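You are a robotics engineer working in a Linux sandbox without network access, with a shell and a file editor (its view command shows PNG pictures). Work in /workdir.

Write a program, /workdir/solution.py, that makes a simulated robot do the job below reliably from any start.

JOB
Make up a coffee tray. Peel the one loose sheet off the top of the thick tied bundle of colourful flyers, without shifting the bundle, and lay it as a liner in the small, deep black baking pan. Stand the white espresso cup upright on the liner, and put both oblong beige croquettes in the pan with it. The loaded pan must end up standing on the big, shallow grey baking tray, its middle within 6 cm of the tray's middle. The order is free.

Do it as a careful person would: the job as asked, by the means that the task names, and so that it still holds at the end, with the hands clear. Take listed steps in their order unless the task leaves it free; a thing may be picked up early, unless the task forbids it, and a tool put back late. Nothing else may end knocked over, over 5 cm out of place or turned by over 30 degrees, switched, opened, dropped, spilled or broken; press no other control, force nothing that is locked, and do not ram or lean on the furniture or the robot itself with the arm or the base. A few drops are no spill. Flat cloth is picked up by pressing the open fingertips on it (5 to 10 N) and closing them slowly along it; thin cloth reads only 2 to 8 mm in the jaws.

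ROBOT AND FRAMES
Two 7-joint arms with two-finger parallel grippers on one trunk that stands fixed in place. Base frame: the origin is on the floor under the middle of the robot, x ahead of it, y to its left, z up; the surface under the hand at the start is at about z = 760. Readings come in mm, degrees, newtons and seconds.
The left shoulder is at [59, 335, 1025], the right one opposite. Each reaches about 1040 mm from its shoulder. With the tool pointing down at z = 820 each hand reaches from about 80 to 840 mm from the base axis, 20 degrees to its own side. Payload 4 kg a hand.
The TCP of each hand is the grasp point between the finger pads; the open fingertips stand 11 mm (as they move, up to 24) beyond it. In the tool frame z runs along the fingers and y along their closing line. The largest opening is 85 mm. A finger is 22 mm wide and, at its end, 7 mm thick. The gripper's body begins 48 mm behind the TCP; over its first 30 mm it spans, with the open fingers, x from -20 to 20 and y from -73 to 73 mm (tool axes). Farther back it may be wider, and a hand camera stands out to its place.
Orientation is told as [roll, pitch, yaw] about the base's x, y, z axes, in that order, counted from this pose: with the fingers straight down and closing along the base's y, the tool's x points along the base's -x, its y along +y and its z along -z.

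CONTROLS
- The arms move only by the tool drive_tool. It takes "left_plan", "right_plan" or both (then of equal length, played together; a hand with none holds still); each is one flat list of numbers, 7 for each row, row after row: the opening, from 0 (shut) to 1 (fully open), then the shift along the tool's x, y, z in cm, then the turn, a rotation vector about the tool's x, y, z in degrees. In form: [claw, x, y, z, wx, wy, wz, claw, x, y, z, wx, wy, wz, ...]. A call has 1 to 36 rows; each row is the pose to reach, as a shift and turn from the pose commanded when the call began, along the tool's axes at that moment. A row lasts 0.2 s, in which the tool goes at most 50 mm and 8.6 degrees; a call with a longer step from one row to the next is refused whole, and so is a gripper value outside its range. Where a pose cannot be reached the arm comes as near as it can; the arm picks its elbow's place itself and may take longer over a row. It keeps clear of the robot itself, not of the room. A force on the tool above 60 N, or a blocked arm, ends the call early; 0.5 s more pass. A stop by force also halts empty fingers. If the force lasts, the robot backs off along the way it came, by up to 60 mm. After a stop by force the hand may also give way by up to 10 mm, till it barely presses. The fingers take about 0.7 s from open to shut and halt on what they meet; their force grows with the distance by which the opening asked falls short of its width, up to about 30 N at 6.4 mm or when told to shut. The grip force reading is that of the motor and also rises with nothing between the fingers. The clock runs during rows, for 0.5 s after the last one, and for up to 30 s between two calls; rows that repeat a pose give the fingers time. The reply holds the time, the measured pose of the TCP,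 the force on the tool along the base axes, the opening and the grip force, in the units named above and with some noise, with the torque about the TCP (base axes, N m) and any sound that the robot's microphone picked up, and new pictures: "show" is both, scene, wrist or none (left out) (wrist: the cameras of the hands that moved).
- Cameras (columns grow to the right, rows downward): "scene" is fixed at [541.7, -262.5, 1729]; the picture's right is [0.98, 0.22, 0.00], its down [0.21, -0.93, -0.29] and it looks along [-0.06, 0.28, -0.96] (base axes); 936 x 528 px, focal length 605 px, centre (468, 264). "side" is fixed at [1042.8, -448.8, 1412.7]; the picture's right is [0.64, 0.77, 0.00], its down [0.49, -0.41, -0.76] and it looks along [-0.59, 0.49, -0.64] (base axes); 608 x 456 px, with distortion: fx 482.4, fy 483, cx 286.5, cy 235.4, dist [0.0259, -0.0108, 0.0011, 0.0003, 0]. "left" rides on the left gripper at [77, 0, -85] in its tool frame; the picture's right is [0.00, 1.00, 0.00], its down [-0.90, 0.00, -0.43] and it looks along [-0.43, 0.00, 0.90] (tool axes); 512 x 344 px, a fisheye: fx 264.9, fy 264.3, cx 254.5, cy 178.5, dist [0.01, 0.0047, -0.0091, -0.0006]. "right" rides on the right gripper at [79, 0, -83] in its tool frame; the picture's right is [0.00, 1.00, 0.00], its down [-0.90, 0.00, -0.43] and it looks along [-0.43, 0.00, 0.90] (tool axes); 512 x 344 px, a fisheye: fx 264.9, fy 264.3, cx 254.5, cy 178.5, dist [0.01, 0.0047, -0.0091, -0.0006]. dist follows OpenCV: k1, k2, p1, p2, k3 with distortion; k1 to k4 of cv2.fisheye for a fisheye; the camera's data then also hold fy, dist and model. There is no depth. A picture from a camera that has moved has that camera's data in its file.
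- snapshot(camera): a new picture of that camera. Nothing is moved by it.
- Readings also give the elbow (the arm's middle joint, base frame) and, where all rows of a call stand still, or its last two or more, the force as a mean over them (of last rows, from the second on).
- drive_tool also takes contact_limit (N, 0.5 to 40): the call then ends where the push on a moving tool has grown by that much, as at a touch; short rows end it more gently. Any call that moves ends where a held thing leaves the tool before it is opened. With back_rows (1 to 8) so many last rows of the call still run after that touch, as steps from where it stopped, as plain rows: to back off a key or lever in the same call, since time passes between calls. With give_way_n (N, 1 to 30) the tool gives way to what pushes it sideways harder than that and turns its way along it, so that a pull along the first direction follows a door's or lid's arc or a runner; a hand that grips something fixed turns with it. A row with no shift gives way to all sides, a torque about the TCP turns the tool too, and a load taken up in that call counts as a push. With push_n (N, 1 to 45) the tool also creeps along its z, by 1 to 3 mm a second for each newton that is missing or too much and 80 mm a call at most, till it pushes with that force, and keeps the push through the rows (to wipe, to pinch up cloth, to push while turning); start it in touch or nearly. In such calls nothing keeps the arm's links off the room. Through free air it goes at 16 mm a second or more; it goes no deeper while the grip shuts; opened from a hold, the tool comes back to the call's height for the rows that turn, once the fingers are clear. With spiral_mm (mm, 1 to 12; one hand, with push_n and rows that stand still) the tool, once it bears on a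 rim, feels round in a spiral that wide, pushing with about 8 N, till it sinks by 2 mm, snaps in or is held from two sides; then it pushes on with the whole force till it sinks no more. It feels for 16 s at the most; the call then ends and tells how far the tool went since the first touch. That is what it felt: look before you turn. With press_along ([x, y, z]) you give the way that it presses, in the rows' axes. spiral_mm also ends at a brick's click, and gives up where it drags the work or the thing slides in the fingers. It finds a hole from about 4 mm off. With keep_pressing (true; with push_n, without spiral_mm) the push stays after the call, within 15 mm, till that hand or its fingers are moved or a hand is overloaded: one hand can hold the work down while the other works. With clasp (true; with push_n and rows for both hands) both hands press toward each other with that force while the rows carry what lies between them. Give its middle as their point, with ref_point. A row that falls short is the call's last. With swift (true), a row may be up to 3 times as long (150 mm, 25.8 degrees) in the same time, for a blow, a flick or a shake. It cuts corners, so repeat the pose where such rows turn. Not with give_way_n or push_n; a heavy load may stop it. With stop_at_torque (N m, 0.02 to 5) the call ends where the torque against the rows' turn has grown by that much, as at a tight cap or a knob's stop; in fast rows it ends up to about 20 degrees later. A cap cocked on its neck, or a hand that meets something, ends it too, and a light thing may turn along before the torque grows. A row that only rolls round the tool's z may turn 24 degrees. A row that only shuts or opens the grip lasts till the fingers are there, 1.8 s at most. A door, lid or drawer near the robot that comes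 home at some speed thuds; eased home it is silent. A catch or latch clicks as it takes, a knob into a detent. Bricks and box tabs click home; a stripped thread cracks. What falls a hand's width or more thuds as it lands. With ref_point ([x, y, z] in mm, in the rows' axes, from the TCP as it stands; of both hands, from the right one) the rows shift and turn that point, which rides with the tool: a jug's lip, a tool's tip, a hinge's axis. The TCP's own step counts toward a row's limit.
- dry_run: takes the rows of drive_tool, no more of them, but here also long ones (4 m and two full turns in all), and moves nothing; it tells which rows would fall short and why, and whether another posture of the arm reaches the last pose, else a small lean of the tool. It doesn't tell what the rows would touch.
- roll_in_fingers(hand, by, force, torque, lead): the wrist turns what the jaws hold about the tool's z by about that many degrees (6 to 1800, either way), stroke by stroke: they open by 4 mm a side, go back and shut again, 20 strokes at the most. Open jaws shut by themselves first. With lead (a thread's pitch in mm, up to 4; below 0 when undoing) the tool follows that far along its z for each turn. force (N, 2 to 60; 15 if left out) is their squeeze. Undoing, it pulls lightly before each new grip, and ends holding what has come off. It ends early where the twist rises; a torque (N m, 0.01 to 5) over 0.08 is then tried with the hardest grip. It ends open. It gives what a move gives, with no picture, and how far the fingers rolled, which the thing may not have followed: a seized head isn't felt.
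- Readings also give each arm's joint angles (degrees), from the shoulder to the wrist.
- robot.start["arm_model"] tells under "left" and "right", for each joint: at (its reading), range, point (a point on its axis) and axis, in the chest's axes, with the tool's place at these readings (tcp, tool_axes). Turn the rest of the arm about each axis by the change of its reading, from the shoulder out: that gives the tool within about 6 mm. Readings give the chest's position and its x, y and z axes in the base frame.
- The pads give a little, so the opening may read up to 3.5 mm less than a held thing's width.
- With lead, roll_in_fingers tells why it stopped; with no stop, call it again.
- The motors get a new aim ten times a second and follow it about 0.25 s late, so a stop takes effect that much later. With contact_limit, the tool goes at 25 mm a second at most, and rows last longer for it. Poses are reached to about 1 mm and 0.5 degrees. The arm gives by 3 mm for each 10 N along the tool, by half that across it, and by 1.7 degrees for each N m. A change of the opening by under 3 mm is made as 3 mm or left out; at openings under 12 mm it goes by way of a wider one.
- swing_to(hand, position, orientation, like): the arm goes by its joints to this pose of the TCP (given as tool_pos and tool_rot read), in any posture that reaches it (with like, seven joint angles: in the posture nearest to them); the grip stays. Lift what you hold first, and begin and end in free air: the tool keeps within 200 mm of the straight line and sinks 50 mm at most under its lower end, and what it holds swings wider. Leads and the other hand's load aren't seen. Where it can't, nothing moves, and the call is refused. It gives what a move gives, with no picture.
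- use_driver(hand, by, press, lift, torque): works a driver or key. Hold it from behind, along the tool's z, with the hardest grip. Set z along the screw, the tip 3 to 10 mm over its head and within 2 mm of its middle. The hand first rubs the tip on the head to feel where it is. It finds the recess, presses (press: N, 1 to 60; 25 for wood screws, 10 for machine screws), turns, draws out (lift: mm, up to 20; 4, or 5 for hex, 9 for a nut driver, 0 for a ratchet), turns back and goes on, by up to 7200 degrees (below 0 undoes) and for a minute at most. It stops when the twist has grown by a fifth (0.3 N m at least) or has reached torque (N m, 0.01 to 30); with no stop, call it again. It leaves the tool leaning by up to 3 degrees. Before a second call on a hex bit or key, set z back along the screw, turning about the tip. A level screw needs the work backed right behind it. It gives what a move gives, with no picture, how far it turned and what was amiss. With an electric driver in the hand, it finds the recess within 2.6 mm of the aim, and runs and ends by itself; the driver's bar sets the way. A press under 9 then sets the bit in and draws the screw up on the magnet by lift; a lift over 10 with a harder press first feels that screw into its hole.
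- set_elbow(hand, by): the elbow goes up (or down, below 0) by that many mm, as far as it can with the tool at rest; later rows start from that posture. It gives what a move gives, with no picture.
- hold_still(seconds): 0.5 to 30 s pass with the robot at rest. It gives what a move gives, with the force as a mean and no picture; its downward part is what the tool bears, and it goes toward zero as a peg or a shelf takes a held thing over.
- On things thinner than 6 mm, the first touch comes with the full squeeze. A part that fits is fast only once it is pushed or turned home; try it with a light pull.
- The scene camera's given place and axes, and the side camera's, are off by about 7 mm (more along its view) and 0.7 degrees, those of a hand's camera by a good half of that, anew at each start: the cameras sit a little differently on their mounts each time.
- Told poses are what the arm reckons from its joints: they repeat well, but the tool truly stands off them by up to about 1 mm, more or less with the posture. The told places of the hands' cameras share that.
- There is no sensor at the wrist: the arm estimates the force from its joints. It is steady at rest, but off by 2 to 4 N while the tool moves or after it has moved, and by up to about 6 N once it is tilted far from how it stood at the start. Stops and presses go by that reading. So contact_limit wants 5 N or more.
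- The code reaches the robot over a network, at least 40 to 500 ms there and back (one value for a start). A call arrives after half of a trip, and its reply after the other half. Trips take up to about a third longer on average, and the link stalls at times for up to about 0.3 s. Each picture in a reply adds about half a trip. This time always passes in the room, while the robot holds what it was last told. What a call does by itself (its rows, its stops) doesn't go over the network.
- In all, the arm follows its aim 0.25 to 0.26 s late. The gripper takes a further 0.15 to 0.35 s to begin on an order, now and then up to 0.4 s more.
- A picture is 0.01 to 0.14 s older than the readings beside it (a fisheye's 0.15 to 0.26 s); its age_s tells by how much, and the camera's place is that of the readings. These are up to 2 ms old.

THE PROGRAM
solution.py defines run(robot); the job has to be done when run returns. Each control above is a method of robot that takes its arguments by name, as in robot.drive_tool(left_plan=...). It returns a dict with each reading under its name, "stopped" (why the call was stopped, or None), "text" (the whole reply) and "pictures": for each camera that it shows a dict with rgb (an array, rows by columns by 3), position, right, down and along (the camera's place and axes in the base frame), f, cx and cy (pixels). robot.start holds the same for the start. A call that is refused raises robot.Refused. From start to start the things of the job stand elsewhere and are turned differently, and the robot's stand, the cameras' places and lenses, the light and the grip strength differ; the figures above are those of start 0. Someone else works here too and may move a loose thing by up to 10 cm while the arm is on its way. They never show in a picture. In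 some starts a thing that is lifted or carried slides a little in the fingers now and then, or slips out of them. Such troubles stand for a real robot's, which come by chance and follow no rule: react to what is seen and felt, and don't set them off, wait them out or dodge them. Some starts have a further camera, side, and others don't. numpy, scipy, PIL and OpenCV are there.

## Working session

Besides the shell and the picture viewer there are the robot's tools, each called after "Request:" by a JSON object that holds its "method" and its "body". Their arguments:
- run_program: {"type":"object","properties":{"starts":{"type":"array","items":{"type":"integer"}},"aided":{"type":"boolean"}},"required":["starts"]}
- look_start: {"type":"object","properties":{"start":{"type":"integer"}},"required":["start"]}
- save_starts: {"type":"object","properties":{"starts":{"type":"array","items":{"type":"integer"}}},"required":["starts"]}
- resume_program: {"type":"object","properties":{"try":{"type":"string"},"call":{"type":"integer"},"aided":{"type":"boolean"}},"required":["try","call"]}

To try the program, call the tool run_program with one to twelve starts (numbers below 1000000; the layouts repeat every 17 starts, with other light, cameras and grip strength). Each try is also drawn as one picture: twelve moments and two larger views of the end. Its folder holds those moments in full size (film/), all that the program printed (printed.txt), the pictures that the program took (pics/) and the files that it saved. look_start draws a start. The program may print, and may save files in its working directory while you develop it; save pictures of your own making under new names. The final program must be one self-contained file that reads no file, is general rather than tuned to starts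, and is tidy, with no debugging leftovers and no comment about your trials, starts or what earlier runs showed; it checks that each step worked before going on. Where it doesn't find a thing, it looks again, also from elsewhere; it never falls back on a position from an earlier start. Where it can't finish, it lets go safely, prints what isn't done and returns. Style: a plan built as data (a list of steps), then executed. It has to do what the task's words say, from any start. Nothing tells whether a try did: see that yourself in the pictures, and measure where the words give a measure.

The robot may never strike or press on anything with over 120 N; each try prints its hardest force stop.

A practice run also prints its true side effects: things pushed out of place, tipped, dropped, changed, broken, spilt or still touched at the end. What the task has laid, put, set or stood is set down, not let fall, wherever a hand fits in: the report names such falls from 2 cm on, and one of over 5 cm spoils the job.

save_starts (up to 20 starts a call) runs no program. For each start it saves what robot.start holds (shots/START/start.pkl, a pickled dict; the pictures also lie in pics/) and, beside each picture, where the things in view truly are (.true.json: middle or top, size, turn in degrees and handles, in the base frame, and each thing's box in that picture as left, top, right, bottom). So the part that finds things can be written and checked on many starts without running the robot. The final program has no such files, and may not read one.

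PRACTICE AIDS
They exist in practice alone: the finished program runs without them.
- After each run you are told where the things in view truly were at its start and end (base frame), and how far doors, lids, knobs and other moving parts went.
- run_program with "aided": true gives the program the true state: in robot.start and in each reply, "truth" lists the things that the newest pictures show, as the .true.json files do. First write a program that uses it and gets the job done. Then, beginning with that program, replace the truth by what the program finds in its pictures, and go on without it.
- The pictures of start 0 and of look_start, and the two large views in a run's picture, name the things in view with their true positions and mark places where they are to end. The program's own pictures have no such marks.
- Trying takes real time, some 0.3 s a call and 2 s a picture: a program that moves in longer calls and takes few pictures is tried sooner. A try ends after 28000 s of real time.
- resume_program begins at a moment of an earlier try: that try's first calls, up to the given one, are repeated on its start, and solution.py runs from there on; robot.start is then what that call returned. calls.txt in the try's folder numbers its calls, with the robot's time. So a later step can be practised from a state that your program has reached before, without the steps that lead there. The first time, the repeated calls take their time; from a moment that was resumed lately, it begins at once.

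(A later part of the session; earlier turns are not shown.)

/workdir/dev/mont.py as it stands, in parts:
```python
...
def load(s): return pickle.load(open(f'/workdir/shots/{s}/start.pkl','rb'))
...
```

View /workdir/dev/m0.png

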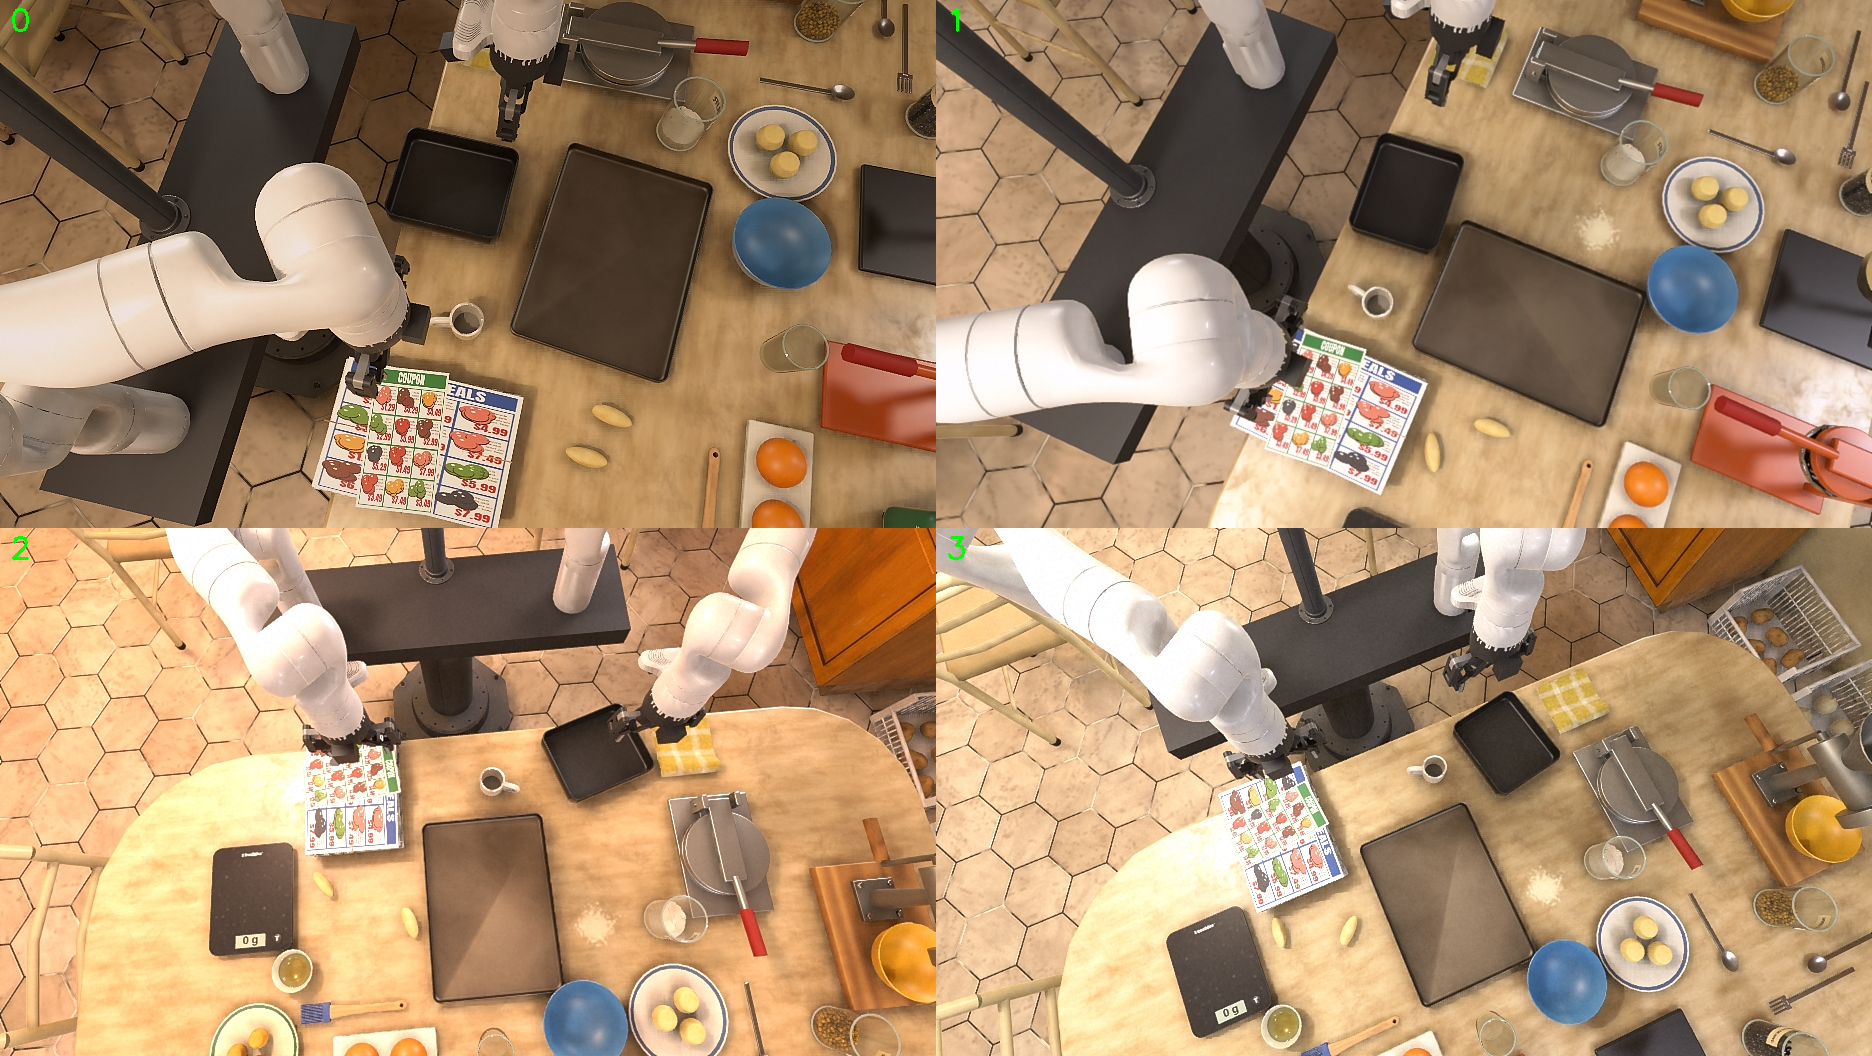

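View /workdir/dev/m4.png

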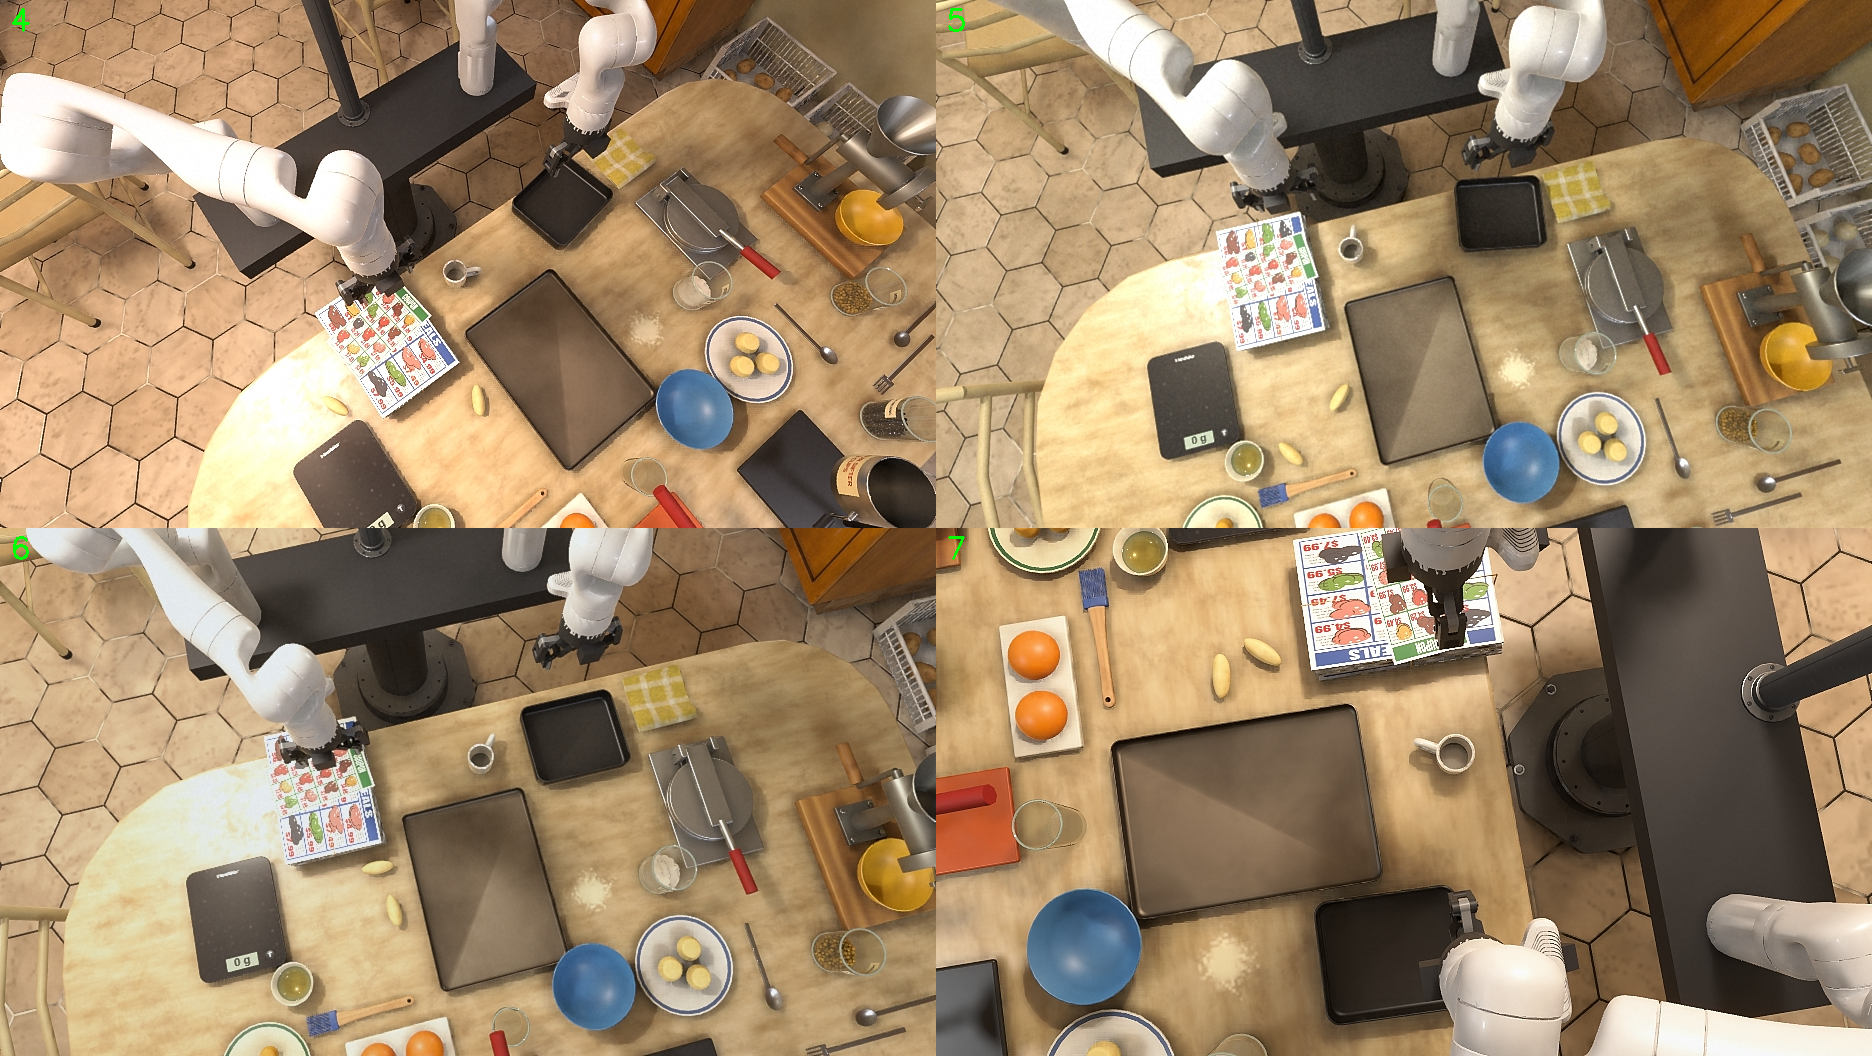

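View /workdir/dev/m8.png

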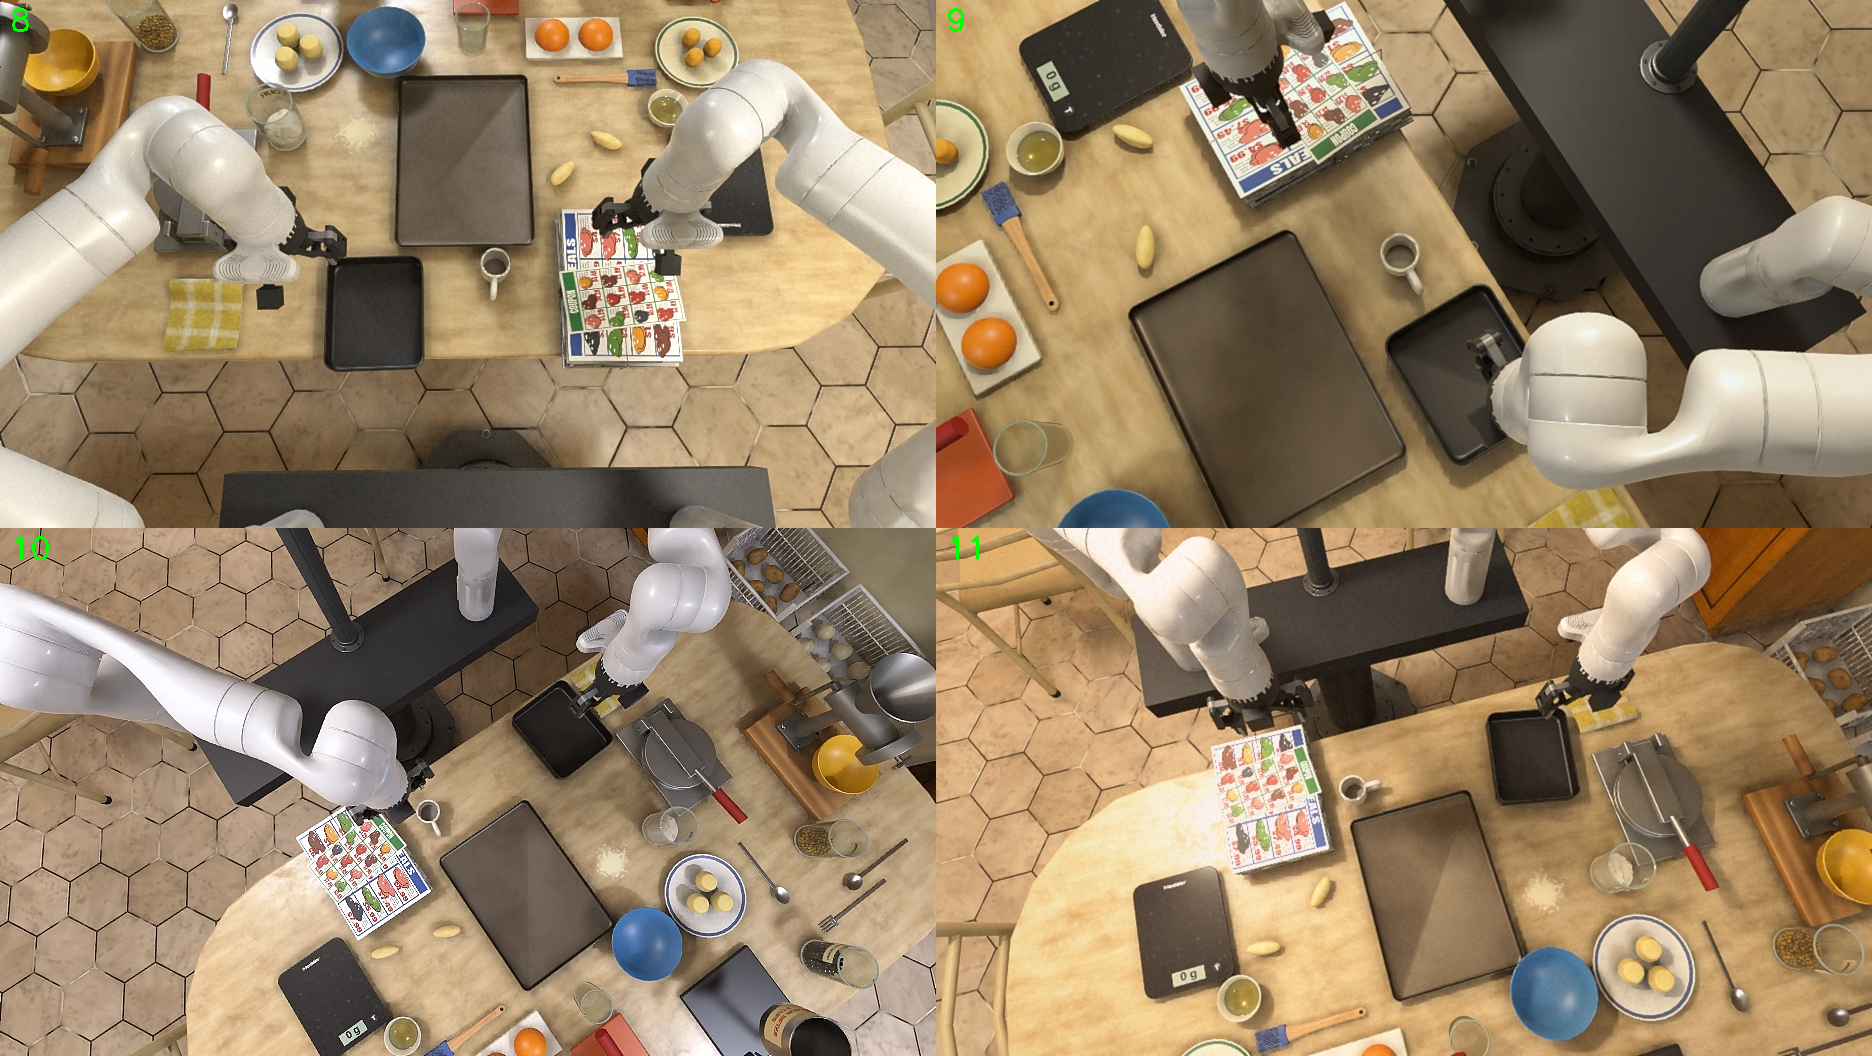

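View /workdir/dev/m12.png

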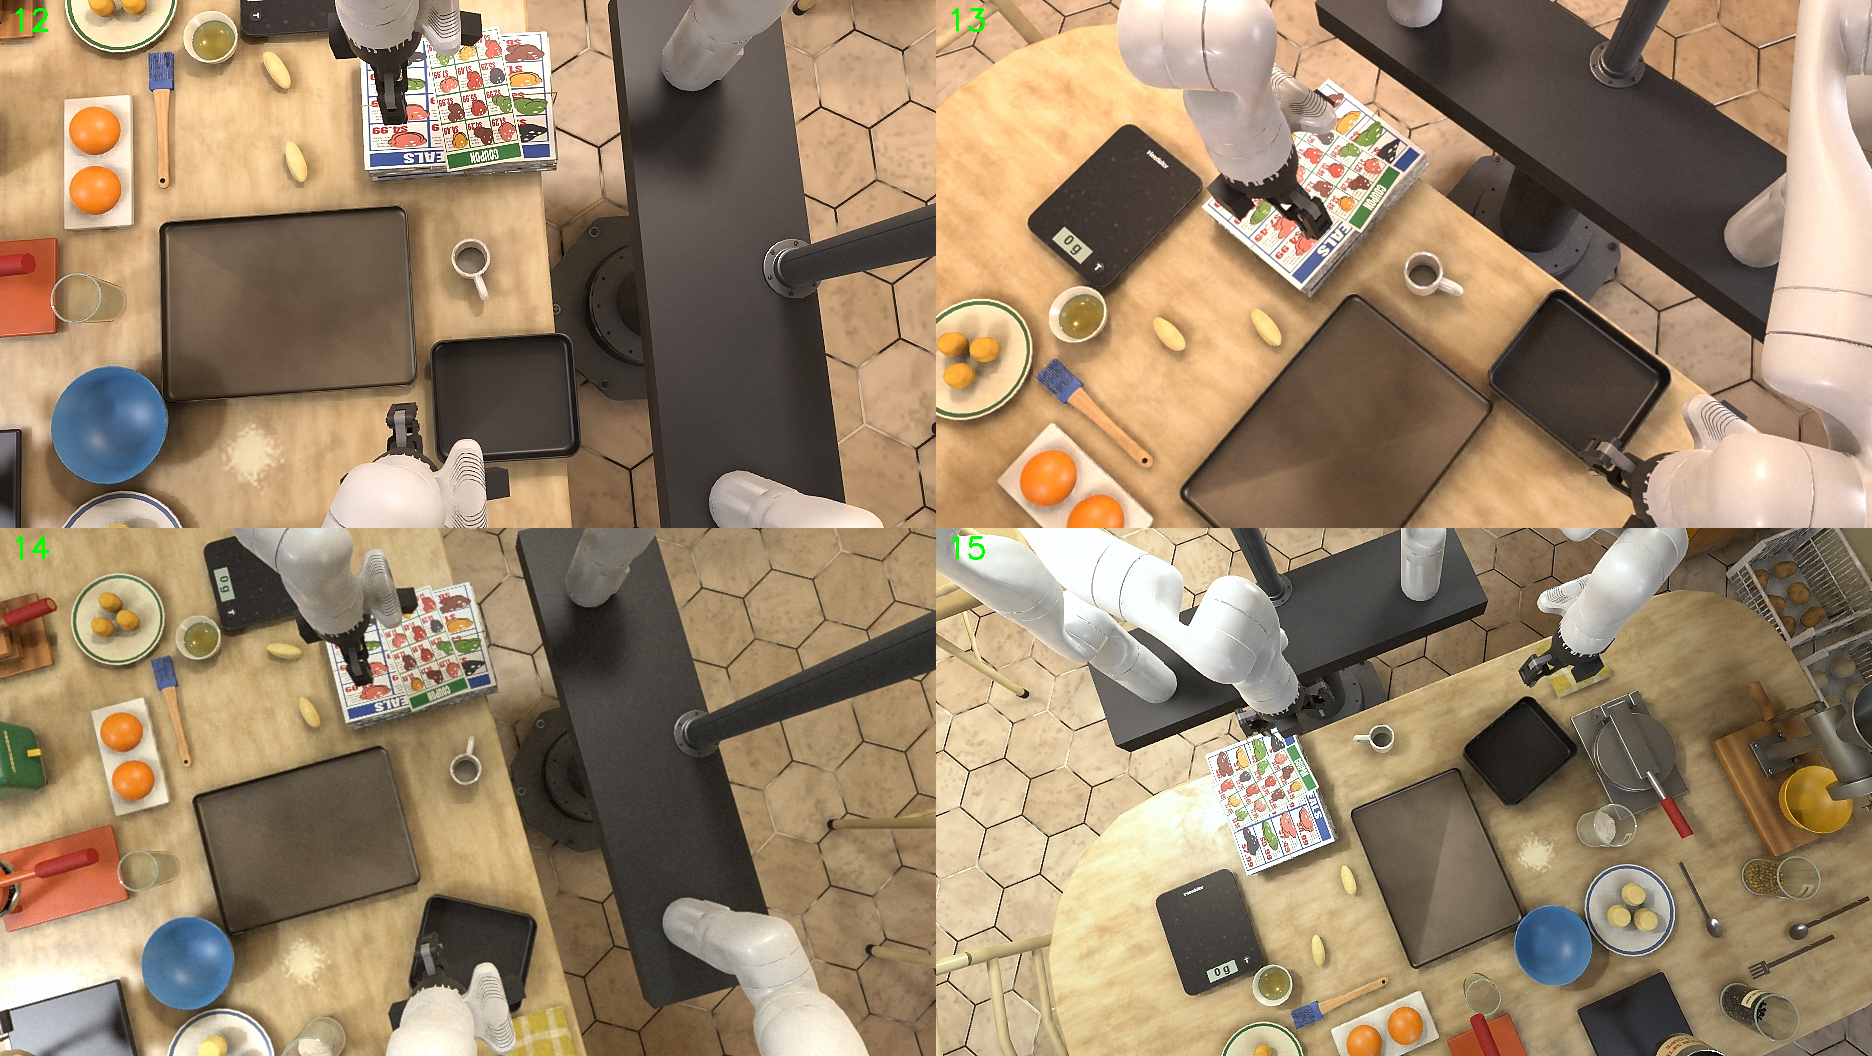

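```bash
cd /workdir; cat > dev/truth.py <<'E'
import json,glob,numpy as np
def truth(s):
    out=[]
    for f in sorted(glob.glob(f'/workdir/shots/{s}/pics/*.true.json')):
        for t in json.load(open(f))['things']:
            if not any(o['name']==t['name'] and o['centre']==t['centre'] for o in out): out.append(t)
    return out
if __name__=='__main__':
  from mont import load
  for s in range(17):
    d=load(s)
    print('==',s,d['left_tool_pos'],d['right_tool_pos'],d['chest position'],list(d['pictures']),d['pictures']['scene']['position'],d['pictures']['scene']['f'])
    for t in sorted(truth(s),key=lambda t:t['name']):
        if t['name']=='coupon flyer':
            c=np.array(t['own_corners']); e=c[1]-c[0]
            print('  ',t['name'],t['centre'],round(np.linalg.norm(e)),round(np.linalg.norm(c[2]-c[1])),round(np.degrees(np.arctan2(e[1],e[0]))),t['top_z'])
        else: print('  ',t['name'],t['centre'],t.get('size'),t.get('yaw'),t.get('tilt'))
E
cd dev; python3 truth.py
```

```text
== 0 [513.1, 178.4, 1023.7] [429.6, -164.4, 1058.8] [0.1, 0.0, 1024.8] ['scene', 'right', 'left', 'side'] [ 541.7 -262.5 1729. ] 604.8
   baking pan [428.0, 153.0, 780.0] [170.0, 200.0, 40.0] -92.0 0
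   baking tray [719.0, 87.0, 770.0] [360.0, 260.0, 20.0] -97.0 0
   coupon flyer [450.0, -270.0, 816.0] 110 200 6 817.0
   croquette [722.0, -239.0, 771.0] [65.0, 26.0, 26.0] 177.0 23
   croquette [752.0, -171.0, 773.0] [65.0, 26.0, 26.0] -9.0 7
   espresso cup [484.0, -81.0, 785.0] [91.0, 53.0, 50.0] -168.0 0
   flour canister [800.0, 350.0, 815.0] [84.0, 84.0, 110.0] 90.0 0
   table rag [433.0, 473.0, 764.0] None None None
   tied bundle of flyers [470.0, -270.0, 788.0] [280.0, 200.0, 56.0] 0.0 0
   tortilla press [678.0, 490.0, 795.0] [170.0, 252.0, 70.0] 90.0 0
   tortilla press lever [696.0, 490.0, 806.0] None None None
== 1 [469.8, 273.3, 1066.2] [422.1, -182.2, 1067.9] [0.1, 0.1, 1024.8] ['scene', 'right', 'left', 'side'] [ 582.8 -166.1 1766.2] 564.5
   baking pan [444.0, 181.0, 780.0] [170.0, 200.0, 40.0] -175.0 0
   baking tray [737.0, 49.0, 770.0] [360.0, 260.0, 20.0] 0.0 0
   coupon flyer [450.0, -220.0, 816.0] 110 200 6 817.0
   croquette [662.0, -226.0, 771.0] [65.0, 26.0, 26.0] 119.0 23
   croquette [743.0, -150.0, 773.0] [65.0, 26.0, 26.0] 5.0 7
   espresso cup [460.0, -29.0, 785.0] [91.0, 53.0, 50.0] 171.0 0
   flour canister [800.0, 400.0, 815.0] [84.0, 84.0, 110.0] 90.0 0
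   table rag [433.0, 523.0, 764.0] None None None
   tied bundle of flyers [470.0, -220.0, 788.0] [280.0, 200.0, 56.0] 0.0 0
   tortilla press [678.0, 540.0, 795.0] [170.0, 252.0, 70.0] 90.0 0
   tortilla press lever [696.0, 540.0, 806.0] None None None
== 2 [522.9, 344.9, 987.6] [521.9, -151.0, 1026.3] [-0.2, 0.2, 1024.7] ['scene', 'right', 'left', 'side'] [ 817.5   13.  1808.9] 488.0
   baking pan [486.0, 315.0, 780.0] [170.0, 200.0, 40.0] -162.0 0
   baking tray [787.0, 49.0, 770.0] [360.0, 260.0, 20.0] 0.0 0
   coupon flyer [500.0, -220.0, 816.0] 110 200 6 817.0
   croquette [716.0, -293.0, 771.0] [65.0, 26.0, 26.0] -144.0 23
   croquette [810.0, -117.0, 773.0] [65.0, 26.0, 26.0] 18.0 7
   espresso cup [540.0, 96.0, 785.0] [91.0, 53.0, 50.0] 68.0 0
   flour canister [850.0, 400.0, 815.0] [84.0, 84.0, 110.0] 90.0 0
   kitchen scale [730.0, -440.0, 769.0] [170.0, 220.0, 18.0] 90.0 0
   table rag [483.0, 523.0, 764.0] None None None
   tied bundle of flyers [520.0, -220.0, 788.0] [280.0, 200.0, 56.0] 0.0 0
   tortilla press [728.0, 540.0, 795.0] [170.0, 252.0, 70.0] 90.0 0
   tortilla press lever [746.0, 540.0, 806.0] None None None
== 3 [417.6, 191.6, 1071.4] [428.1, -167.5, 1071.2] [0.1, -0.1, 1024.9] ['scene', 'right', 'left', 'side'] [ 707.1  -73.1 1796.9] 459.6
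   baking pan [474.0, 270.0, 780.0] [170.0, 200.0, 40.0] 101.0 0
   baking tray [737.0, 0.0, 770.0] [360.0, 260.0, 20.0] 0.0 0
   coupon flyer [450.0, -270.0, 816.0] 110 200 6 817.0
   croquette [660.0, -350.0, 771.0] [65.0, 26.0, 26.0] -2.0 23
   croquette [713.0, -213.0, 773.0] [65.0, 26.0, 26.0] 134.0 7
   espresso cup [461.0, 77.0, 785.0] [91.0, 53.0, 50.0] -112.0 0
   table rag [433.0, 473.0, 764.0] None None None
   tied bundle of flyers [470.0, -270.0, 788.0] [280.0, 200.0, 56.0] 0.0 0
== 4 [489.4, 236.1, 986.7] [500.5, -212.6, 1039.2] [-0.1, 0.1, 1024.7] ['scene', 'right', 'left', 'side'] [ 779.7 -256.7 1830.6] 477.1
   baking pan [494.0, 258.0, 780.0] [170.0, 200.0, 40.0] 9.0 0
   baking tray [787.0, -1.0, 770.0] [360.0, 260.0, 20.0] 0.0 0
   coupon flyer [500.0, -270.0, 816.0] 110 200 6 817.0
   croquette [571.0, -437.0, 771.0] [65.0, 26.0, 26.0] -157.0 23
   croquette [743.0, -188.0, 773.0] [65.0, 26.0, 26.0] 152.0 7
   espresso cup [499.0, -45.0, 785.0] [91.0, 53.0, 50.0] 63.0 0
   flour canister [850.0, 350.0, 815.0] [84.0, 84.0, 110.0] 90.0 0
   kitchen scale [730.0, -490.0, 769.0] [170.0, 220.0, 18.0] 90.0 0
   table rag [483.0, 473.0, 764.0] None None None
   tied bundle of flyers [520.0, -270.0, 788.0] [280.0, 200.0, 56.0] 0.0 0
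   tortilla press [728.0, 490.0, 795.0] [170.0, 252.0, 70.0] 90.0 0
   tortilla press lever [746.0, 490.0, 806.0] None None None
== 5 [470.5, 271.6, 1067.0] [445.9, -110.0, 1052.3] [0.0, -0.1, 1024.8] ['scene', 'right', 'left', 'side'] [ 773.4   11.  1867.1] 485.5
   baking pan [498.0, 321.0, 780.0] [170.0, 200.0, 40.0] -11.0 0
   baking tray [787.0, 50.0, 770.0] [360.0, 260.0, 20.0] 0.0 0
   coupon flyer [500.0, -220.0, 816.0] 110 200 6 817.0
   croquette [806.0, -134.0, 771.0] [65.0, 26.0, 26.0] -46.0 23
   croquette [893.0, -261.0, 773.0] [65.0, 26.0, 26.0] -141.0 7
   espresso cup [481.0, -26.0, 785.0] [91.0, 53.0, 50.0] 161.0 0
   table rag [483.0, 523.0, 764.0] None None None
   tied bundle of flyers [520.0, -220.0, 788.0] [280.0, 200.0, 56.0] 0.0 0
== 6 [462.8, 284.9, 1037.8] [517.2, -165.4, 986.6] [0.1, 0.1, 1024.7] ['scene', 'right', 'left', 'side'] [ 908.5  -24.7 2115. ] 660.9
   baking pan [533.0, 311.0, 780.0] [170.0, 200.0, 40.0] 0.0 0
   baking tray [787.0, 49.0, 770.0] [360.0, 260.0, 20.0] 0.0 0
   coupon flyer [500.0, -220.0, 816.0] 110 200 6 817.0
   croquette [699.0, -148.0, 771.0] [65.0, 26.0, 26.0] 86.0 23
   croquette [790.0, -135.0, 773.0] [65.0, 26.0, 26.0] -174.0 7
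   espresso cup [520.0, 120.0, 785.0] [91.0, 53.0, 50.0] 138.0 0
   kitchen scale [730.0, -440.0, 769.0] [170.0, 220.0, 18.0] 90.0 0
   kitchen scale tare button [816.0, -385.0, 779.0] None None None
   table rag [483.0, 523.0, 764.0] None None None
   tied bundle of flyers [520.0, -220.0, 788.0] [280.0, 200.0, 56.0] 0.0 0
   tortilla press [728.0, 540.0, 795.0] [170.0, 252.0, 70.0] 90.0 0
   tortilla press lever [746.0, 540.0, 806.0] None None None
== 7 [473.0, 268.5, 1010.3] [443.9, -119.9, 1073.8] [-0.2, -0.1, 1024.9] ['scene', 'right', 'left', 'side'] [ 521.8  142.7 1806.8] 725.3
   baking pan [563.0, 282.0, 780.0] [170.0, 200.0, 40.0] -91.0 0
   baking tray [737.0, 49.0, 770.0] [360.0, 260.0, 20.0] 0.0 0
   coupon flyer [450.0, -220.0, 816.0] 110 200 6 817.0
   croquette [680.0, -177.0, 771.0] [65.0, 26.0, 26.0] 139.0 23
   croquette [746.0, -151.0, 773.0] [65.0, 26.0, 26.0] 83.0 7
   espresso cup [446.0, 12.0, 785.0] [91.0, 53.0, 50.0] -29.0 0
   flour canister [800.0, 400.0, 815.0] [84.0, 84.0, 110.0] 90.0 0
   table rag [433.0, 523.0, 764.0] None None None
   tied bundle of flyers [470.0, -220.0, 788.0] [280.0, 200.0, 56.0] 0.0 0
   tortilla press [678.0, 540.0, 795.0] [170.0, 252.0, 70.0] 90.0 0
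   tortilla press lever [696.0, 540.0, 806.0] None None None
== 8 [466.2, 279.4, 1011.0] [504.9, -200.2, 999.9] [0.1, -0.1, 1024.8] ['scene', 'right', 'left', 'side'] [ 238.1   46.9 1747.4] 560.4
   baking pan [431.0, 208.0, 780.0] [170.0, 200.0, 40.0] 91.0 0
   baking tray [737.0, 49.0, 770.0] [360.0, 260.0, 20.0] 0.0 0
   coupon flyer [450.0, -220.0, 816.0] 110 200 6 817.0
   croquette [772.0, -228.0, 771.0] [65.0, 26.0, 26.0] 66.0 23
   croquette [703.0, -139.0, 773.0] [65.0, 26.0, 26.0] -43.0 7
   espresso cup [494.0, -3.0, 785.0] [91.0, 53.0, 50.0] 175.0 0
   flour canister [800.0, 400.0, 815.0] [84.0, 84.0, 110.0] 90.0 0
   kitchen scale [680.0, -440.0, 769.0] [170.0, 220.0, 18.0] 90.0 0
   kitchen scale tare button [766.0, -385.0, 779.0] None None None
   oil dish [830.0, -350.0, 778.0] [80.0, 80.0, 36.0] -90.0 0
   table rag [433.0, 523.0, 764.0] None None None
   tied bundle of flyers [470.0, -220.0, 788.0] [280.0, 200.0, 56.0] 0.0 0
   tortilla press [678.0, 540.0, 795.0] [170.0, 252.0, 70.0] 90.0 0
   tortilla press lever [696.0, 540.0, 806.0] None None None
== 9 [464.8, 281.4, 1026.9] [523.1, -146.5, 995.2] [-0.1, -0.2, 1024.8] ['scene', 'right', 'left', 'side'] [ 557.2  213.5 1779.7] 725.3
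   baking pan [460.0, 240.0, 780.0] [170.0, 200.0, 40.0] 0.0 0
   baking tray [707.0, 106.0, 770.0] [360.0, 260.0, 20.0] 87.0 0
   coupon flyer [450.0, -220.0, 816.0] 110 200 6 817.0
   croquette [703.0, -307.0, 771.0] [65.0, 26.0, 26.0] -52.0 23
   croquette [764.0, -148.0, 773.0] [65.0, 26.0, 26.0] -116.0 7
   espresso cup [460.0, 70.0, 785.0] [91.0, 53.0, 50.0] 88.0 0
   flour canister [800.0, 400.0, 815.0] [84.0, 84.0, 110.0] 90.0 0
   kitchen scale [680.0, -440.0, 769.0] [170.0, 220.0, 18.0] 90.0 0
   kitchen scale tare button [766.0, -385.0, 779.0] None None None
   oil dish [830.0, -350.0, 778.0] [80.0, 80.0, 36.0] -90.0 0
   table rag [433.0, 523.0, 764.0] None None None
   tied bundle of flyers [470.0, -220.0, 788.0] [280.0, 200.0, 56.0] 0.0 0
   tortilla press [678.0, 540.0, 795.0] [170.0, 252.0, 70.0] 90.0 0
   tortilla press lever [696.0, 540.0, 806.0] None None None
== 10 [494.1, 293.8, 1049.8] [445.7, -113.5, 1076.8] [0.1, 0.3, 1024.9] ['scene', 'right', 'left', 'side'] [ 602.5  -79.1 1829.8] 443.2
   baking pan [471.0, 296.0, 780.0] [170.0, 200.0, 40.0] 93.0 0
   baking tray [737.0, -1.0, 770.0] [360.0, 260.0, 20.0] 0.0 0
   coupon flyer [450.0, -270.0, 816.0] 110 200 6 817.0
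   croquette [663.0, -341.0, 771.0] [65.0, 26.0, 26.0] -110.0 23
   croquette [706.0, -201.0, 773.0] [65.0, 26.0, 26.0] -112.0 7
   espresso cup [474.0, -85.0, 785.0] [91.0, 53.0, 50.0] -9.0 0
   flour canister [800.0, 350.0, 815.0] [84.0, 84.0, 110.0] 90.0 0
   table rag [433.0, 473.0, 764.0] None None None
   tied bundle of flyers [470.0, -270.0, 788.0] [280.0, 200.0, 56.0] 0.0 0
   tortilla press [678.0, 490.0, 795.0] [170.0, 252.0, 70.0] 90.0 0
   tortilla press lever [696.0, 490.0, 806.0] None None None
== 11 [521.9, 348.6, 1003.0] [437.0, -143.3, 1050.7] [0.0, -0.1, 1024.8] ['scene', 'right', 'left', 'side'] [ 816.   -20.3 1795.6] 506.7
   baking pan [527.0, 325.0, 780.0] [170.0, 200.0, 40.0] 79.0 0
   baking tray [737.0, 49.0, 770.0] [360.0, 260.0, 20.0] 0.0 0
   coupon flyer [450.0, -220.0, 816.0] 110 200 6 817.0
   croquette [754.0, -295.0, 771.0] [65.0, 26.0, 26.0] 82.0 23
   croquette [681.0, -166.0, 773.0] [65.0, 26.0, 26.0] -43.0 7
   espresso cup [501.0, -34.0, 785.0] [91.0, 53.0, 50.0] 91.0 0
   flour canister [800.0, 400.0, 815.0] [84.0, 84.0, 110.0] 90.0 0
   table rag [433.0, 523.0, 764.0] None None None
   tied bundle of flyers [470.0, -220.0, 788.0] [280.0, 200.0, 56.0] 0.0 0
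   tortilla press [678.0, 540.0, 795.0] [170.0, 252.0, 70.0] 90.0 0
   tortilla press lever [696.0, 540.0, 806.0] None None None
== 12 [500.9, 210.7, 1033.1] [492.7, -229.3, 1025.5] [0.0, 0.0, 1024.8] ['scene', 'right', 'left', 'side'] [ 442.6   90.4 1819.1] 725.3
   baking pan [387.0, 155.0, 780.0] [170.0, 200.0, 40.0] 90.0 0
   baking tray [687.0, -1.0, 770.0] [360.0, 260.0, 20.0] 0.0 0
   coupon flyer [400.0, -270.0, 816.0] 110 200 6 817.0
   croquette [667.0, -208.0, 771.0] [65.0, 26.0, 26.0] -73.0 23
   croquette [689.0, -351.0, 773.0] [65.0, 26.0, 26.0] 119.0 7
   espresso cup [415.0, -24.0, 785.0] [91.0, 53.0, 50.0] 106.0 0
   flour canister [750.0, 350.0, 815.0] [84.0, 84.0, 110.0] 90.0 0
   kitchen scale [630.0, -490.0, 769.0] [170.0, 220.0, 18.0] 90.0 0
   kitchen scale tare button [716.0, -435.0, 779.0] None None None
   oil dish [780.0, -400.0, 778.0] [80.0, 80.0, 36.0] -90.0 0
   table rag [383.0, 473.0, 764.0] None None None
   tied bundle of flyers [420.0, -270.0, 788.0] [280.0, 200.0, 56.0] 0.0 0
   tortilla press [628.0, 490.0, 795.0] [170.0, 252.0, 70.0] 90.0 0
   tortilla press lever [646.0, 490.0, 806.0] None None None
== 13 [527.4, 330.0, 1019.0] [522.6, -149.0, 1023.8] [-0.2, 0.0, 1024.8] ['scene', 'right', 'left', 'side'] [ 662.   152.3 1765.4] 709.3
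   baking pan [410.0, 240.0, 780.0] [170.0, 200.0, 40.0] 0.0 0
   baking tray [687.0, 49.0, 770.0] [360.0, 260.0, 20.0] 0.0 0
   coupon flyer [400.0, -220.0, 816.0] 110 200 6 817.0
   croquette [627.0, -140.0, 771.0] [65.0, 26.0, 26.0] -101.0 23
   croquette [721.0, -241.0, 773.0] [65.0, 26.0, 26.0] -94.0 7
   espresso cup [426.0, 4.0, 785.0] [91.0, 53.0, 50.0] 103.0 0
   flour canister [750.0, 400.0, 815.0] [84.0, 84.0, 110.0] 90.0 0
   kitchen scale [630.0, -440.0, 769.0] [170.0, 220.0, 18.0] 90.0 0
   kitchen scale tare button [716.0, -385.0, 779.0] None None None
   masa ball [902.0, 406.0, 788.0] [47.0, 47.0, 32.0] -90.0 0
   oil dish [780.0, -350.0, 778.0] [80.0, 80.0, 36.0] -90.0 0
   pastry brush [865.0, -240.0, 766.0] [206.0, 36.0, 11.0] -90.0 0
   table rag [383.0, 523.0, 764.0] None None None
   tied bundle of flyers [420.0, -220.0, 788.0] [280.0, 200.0, 56.0] 0.0 0
   tortilla press [628.0, 540.0, 795.0] [170.0, 252.0, 70.0] 90.0 0
   tortilla press lever [646.0, 540.0, 806.0] None None None
== 14 [487.8, 239.1, 1060.6] [487.2, -241.0, 1007.4] [-0.2, -0.1, 1025.0] ['scene', 'right', 'left', 'side'] [ 407.3   48.5 1821.2] 584.5
   baking pan [452.0, 268.0, 780.0] [170.0, 200.0, 40.0] 62.0 0
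   baking tray [687.0, -1.0, 770.0] [360.0, 260.0, 20.0] 0.0 0
   coupon flyer [400.0, -270.0, 816.0] 110 200 6 817.0
   croquette [642.0, -345.0, 771.0] [65.0, 26.0, 26.0] -23.0 23
   croquette [627.0, -223.0, 773.0] [65.0, 26.0, 26.0] -74.0 7
   espresso cup [372.0, -61.0, 785.0] [91.0, 53.0, 50.0] -117.0 0
   flour canister [750.0, 350.0, 815.0] [84.0, 84.0, 110.0] 90.0 0
   kitchen scale [630.0, -490.0, 769.0] [170.0, 220.0, 18.0] 90.0 0
   kitchen scale tare button [716.0, -435.0, 779.0] None None None
   oil dish [780.0, -400.0, 778.0] [80.0, 80.0, 36.0] -90.0 0
   table rag [383.0, 473.0, 764.0] None None None
   tied bundle of flyers [420.0, -270.0, 788.0] [280.0, 200.0, 56.0] 0.0 0
   tortilla press [628.0, 490.0, 795.0] [170.0, 252.0, 70.0] 90.0 0
   tortilla press lever [646.0, 490.0, 806.0] None None None
== 15 [455.8, 402.4, 1031.1] [374.3, -41.3, 1055.6] [-0.0, -0.0, 1024.8] ['scene', 'right', 'left', 'side'] [ 659.2   28.8 1839.4] 499.1
   baking pan [531.0, 364.0, 780.0] [170.0, 200.0, 40.0] 17.0 0
   baking tray [687.0, 99.0, 770.0] [360.0, 260.0, 20.0] 0.0 0
   coupon flyer [400.0, -170.0, 816.0] 110 200 6 817.0
   croquette [755.0, -196.0, 771.0] [65.0, 26.0, 26.0] 170.0 23
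   croquette [644.0, -85.0, 773.0] [65.0, 26.0, 26.0] 179.0 7
   espresso cup [385.0, 80.0, 785.0] [91.0, 53.0, 50.0] -114.0 0
   flour canister [750.0, 450.0, 815.0] [84.0, 84.0, 110.0] 90.0 0
   table rag [383.0, 573.0, 764.0] None None None
   tied bundle of flyers [420.0, -170.0, 788.0] [280.0, 200.0, 56.0] 0.0 0
   tortilla press [628.0, 590.0, 795.0] [170.0, 252.0, 70.0] 90.0 0
   tortilla press lever [646.0, 590.0, 806.0] None None None
== 16 [482.9, 249.3, 1045.9] [411.5, -206.7, 1087.1] [-0.1, 0.2, 1024.8] ['scene', 'right', 'left', 'side'] [ 501.5 -164.  1813.9] 475.7
   baking pan [460.0, 190.0, 780.0] [170.0, 200.0, 40.0] 0.0 0
   baking tray [707.0, 40.0, 770.0] [360.0, 260.0, 20.0] -94.0 0
   coupon flyer [450.0, -270.0, 816.0] 110 200 6 817.0
   croquette [507.0, -436.0, 771.0] [65.0, 26.0, 26.0] -19.0 23
   croquette [756.0, -235.0, 773.0] [65.0, 26.0, 26.0] -71.0 7
   espresso cup [457.0, 7.0, 785.0] [91.0, 53.0, 50.0] -173.0 0
   flour canister [800.0, 350.0, 815.0] [84.0, 84.0, 110.0] 90.0 0
   table rag [433.0, 473.0, 764.0] None None None
   tied bundle of flyers [470.0, -270.0, 788.0] [280.0, 200.0, 56.0] 0.0 0
   tortilla press [678.0, 490.0, 795.0] [170.0, 252.0, 70.0] 90.0 0
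   tortilla press lever [696.0, 490.0, 806.0] None None None
```

```bash
cd /workdir; cat > dev/lib0.py <<'E'
import numpy as np, cv2, pickle
from scipy.spatial.transform import Rotation as Rot, Slerp
R0=np.diag([-1.,1,-1])
def rpy(r): return Rot.from_euler('xyz',r,degrees=True).as_matrix()@R0
def to_rpy(R): return Rot.from_matrix(R@R0).as_euler('xyz',degrees=True)
def ori(yaw,lean=0,az=0):
    a=np.radians(az)
    return Rot.from_rotvec(np.radians(lean)*np.array([np.sin(a),-np.cos(a),0])).as_matrix()@rpy([0,0,yaw])
class B:
    def __init__(s,robot):
        s.r=robot; s.last=robot.start; s.grip={'left':1.,'right':1.}; s.truth=robot.start.get('truth')
    def pose(s,h): return np.array(s.last[h+'_tool_pos']),rpy(s.last[h+'_tool_rot'])
    def note(s,rep,h,tag=''):
        s.last=rep
        if rep.get('truth'): s.truth=rep['truth']
        print(tag,'t',rep['time'],h,rep[h+'_tool_pos'],rep[h+'_tool_rot'],'F',rep[h+'_ft_force'],'T',rep[h+'_torque'],'w',rep[h+'_grip_width'],rep[h+'_gripper_force'],rep[h+'_joint angles'],rep['stopped'])
        extra=[l for l in rep['text'].split('\n') if not l.startswith(('left_','right_','chest','time'))]
        if extra: print('    ',extra)
        return rep
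    def rows(s,h,poses):
        p0,Rr=s.pose(h); out=[]
        for p,R,g in poses:
            out.append([float(g)]+list(Rr.T@(p-p0)/10)+list(np.degrees(Rot.from_matrix(Rr.T@R).as_rotvec())))
        return [float(x) for r in out for x in r]
    def move(s,h,p=None,R=None,g=None,step=40,ang=7,n=None,tag='',**kw):
        while True:
            p0,Ra=s.pose(h)
            p=p0 if p is None else np.array(p,float); R=Ra if R is None else R
            g0=s.grip[h]; g1=g0 if g is None else g
            rv=Rot.from_matrix(Ra.T@R).as_rotvec()
            N=n or max(1,int(np.ceil(max(np.linalg.norm(p-p0)/step,np.degrees(np.linalg.norm(rv))/ang))))
            m=min(N,36)
            poses=[(p0+(p-p0)*k/N,Ra@Rot.from_rotvec(rv*k/N).as_matrix(),g0+(g1-g0)*k/N) for k in range(1,m+1)]
            rep=s.r.drive_tool(**{h+'_plan':s.rows(h,poses)},**{'show':'none',**kw})
            s.grip[h]=poses[-1][2]
            s.note(rep,h,tag)
            if N<=36 or rep['stopped']: return rep
    def snap(s,*cams):
        for c in cams:
            rep=s.r.snapshot(camera=c)
            if rep.get('truth'): s.truth=rep['truth']
        return rep
    def things(s,name):
        t=s.truth['things'] if isinstance(s.truth,dict) else s.truth
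        return [x for x in t if x['name']==name]
E
cat dev/lib0.py > solution.py; cat >> solution.py <<'E'
def run(robot):
    b=B(robot)
    print(type(b.truth)); print([k for k in robot.start]); print([k for k in dir(robot) if not k.startswith('__')])
    f=b.things('coupon flyer')[0]; c=np.array(f['centre'])
    h='right'
    b.move(h,c+[0,0,120],ori(6))
    r=b.snap('right'); print(r.keys(), r['text'])
    b.move(h,c+[0,0,30],ori(6),g=0.7)
    b.snap('right')
    b.move(h,c+[0,0,0],step=3,contact_limit=5,tag='touch')
    b.move(h,n=3,push_n=7,tag='push')
    b.move(h,g=0,n=15,push_n=7,tag='pinch')
    b.snap('right','side'); print(b.things('coupon flyer'))
    b.move(h,c+[0,0,60],step=8,tag='lift')
    b.snap('right','side'); print(b.things('coupon flyer'))
    b.move(h,c+[0,0,160],step=15,tag='lift')
    b.snap('right','side'); print(b.things('coupon flyer'))
    b.move(h,c+[0,0,20],step=8,tag='down')
    b.move(h,g=1,n=8)
    b.move(h,c+[0,0,160],step=15,tag='lift')
    b.snap('right','side'); print(b.things('coupon flyer'))
E
```

```text
(no output)
```

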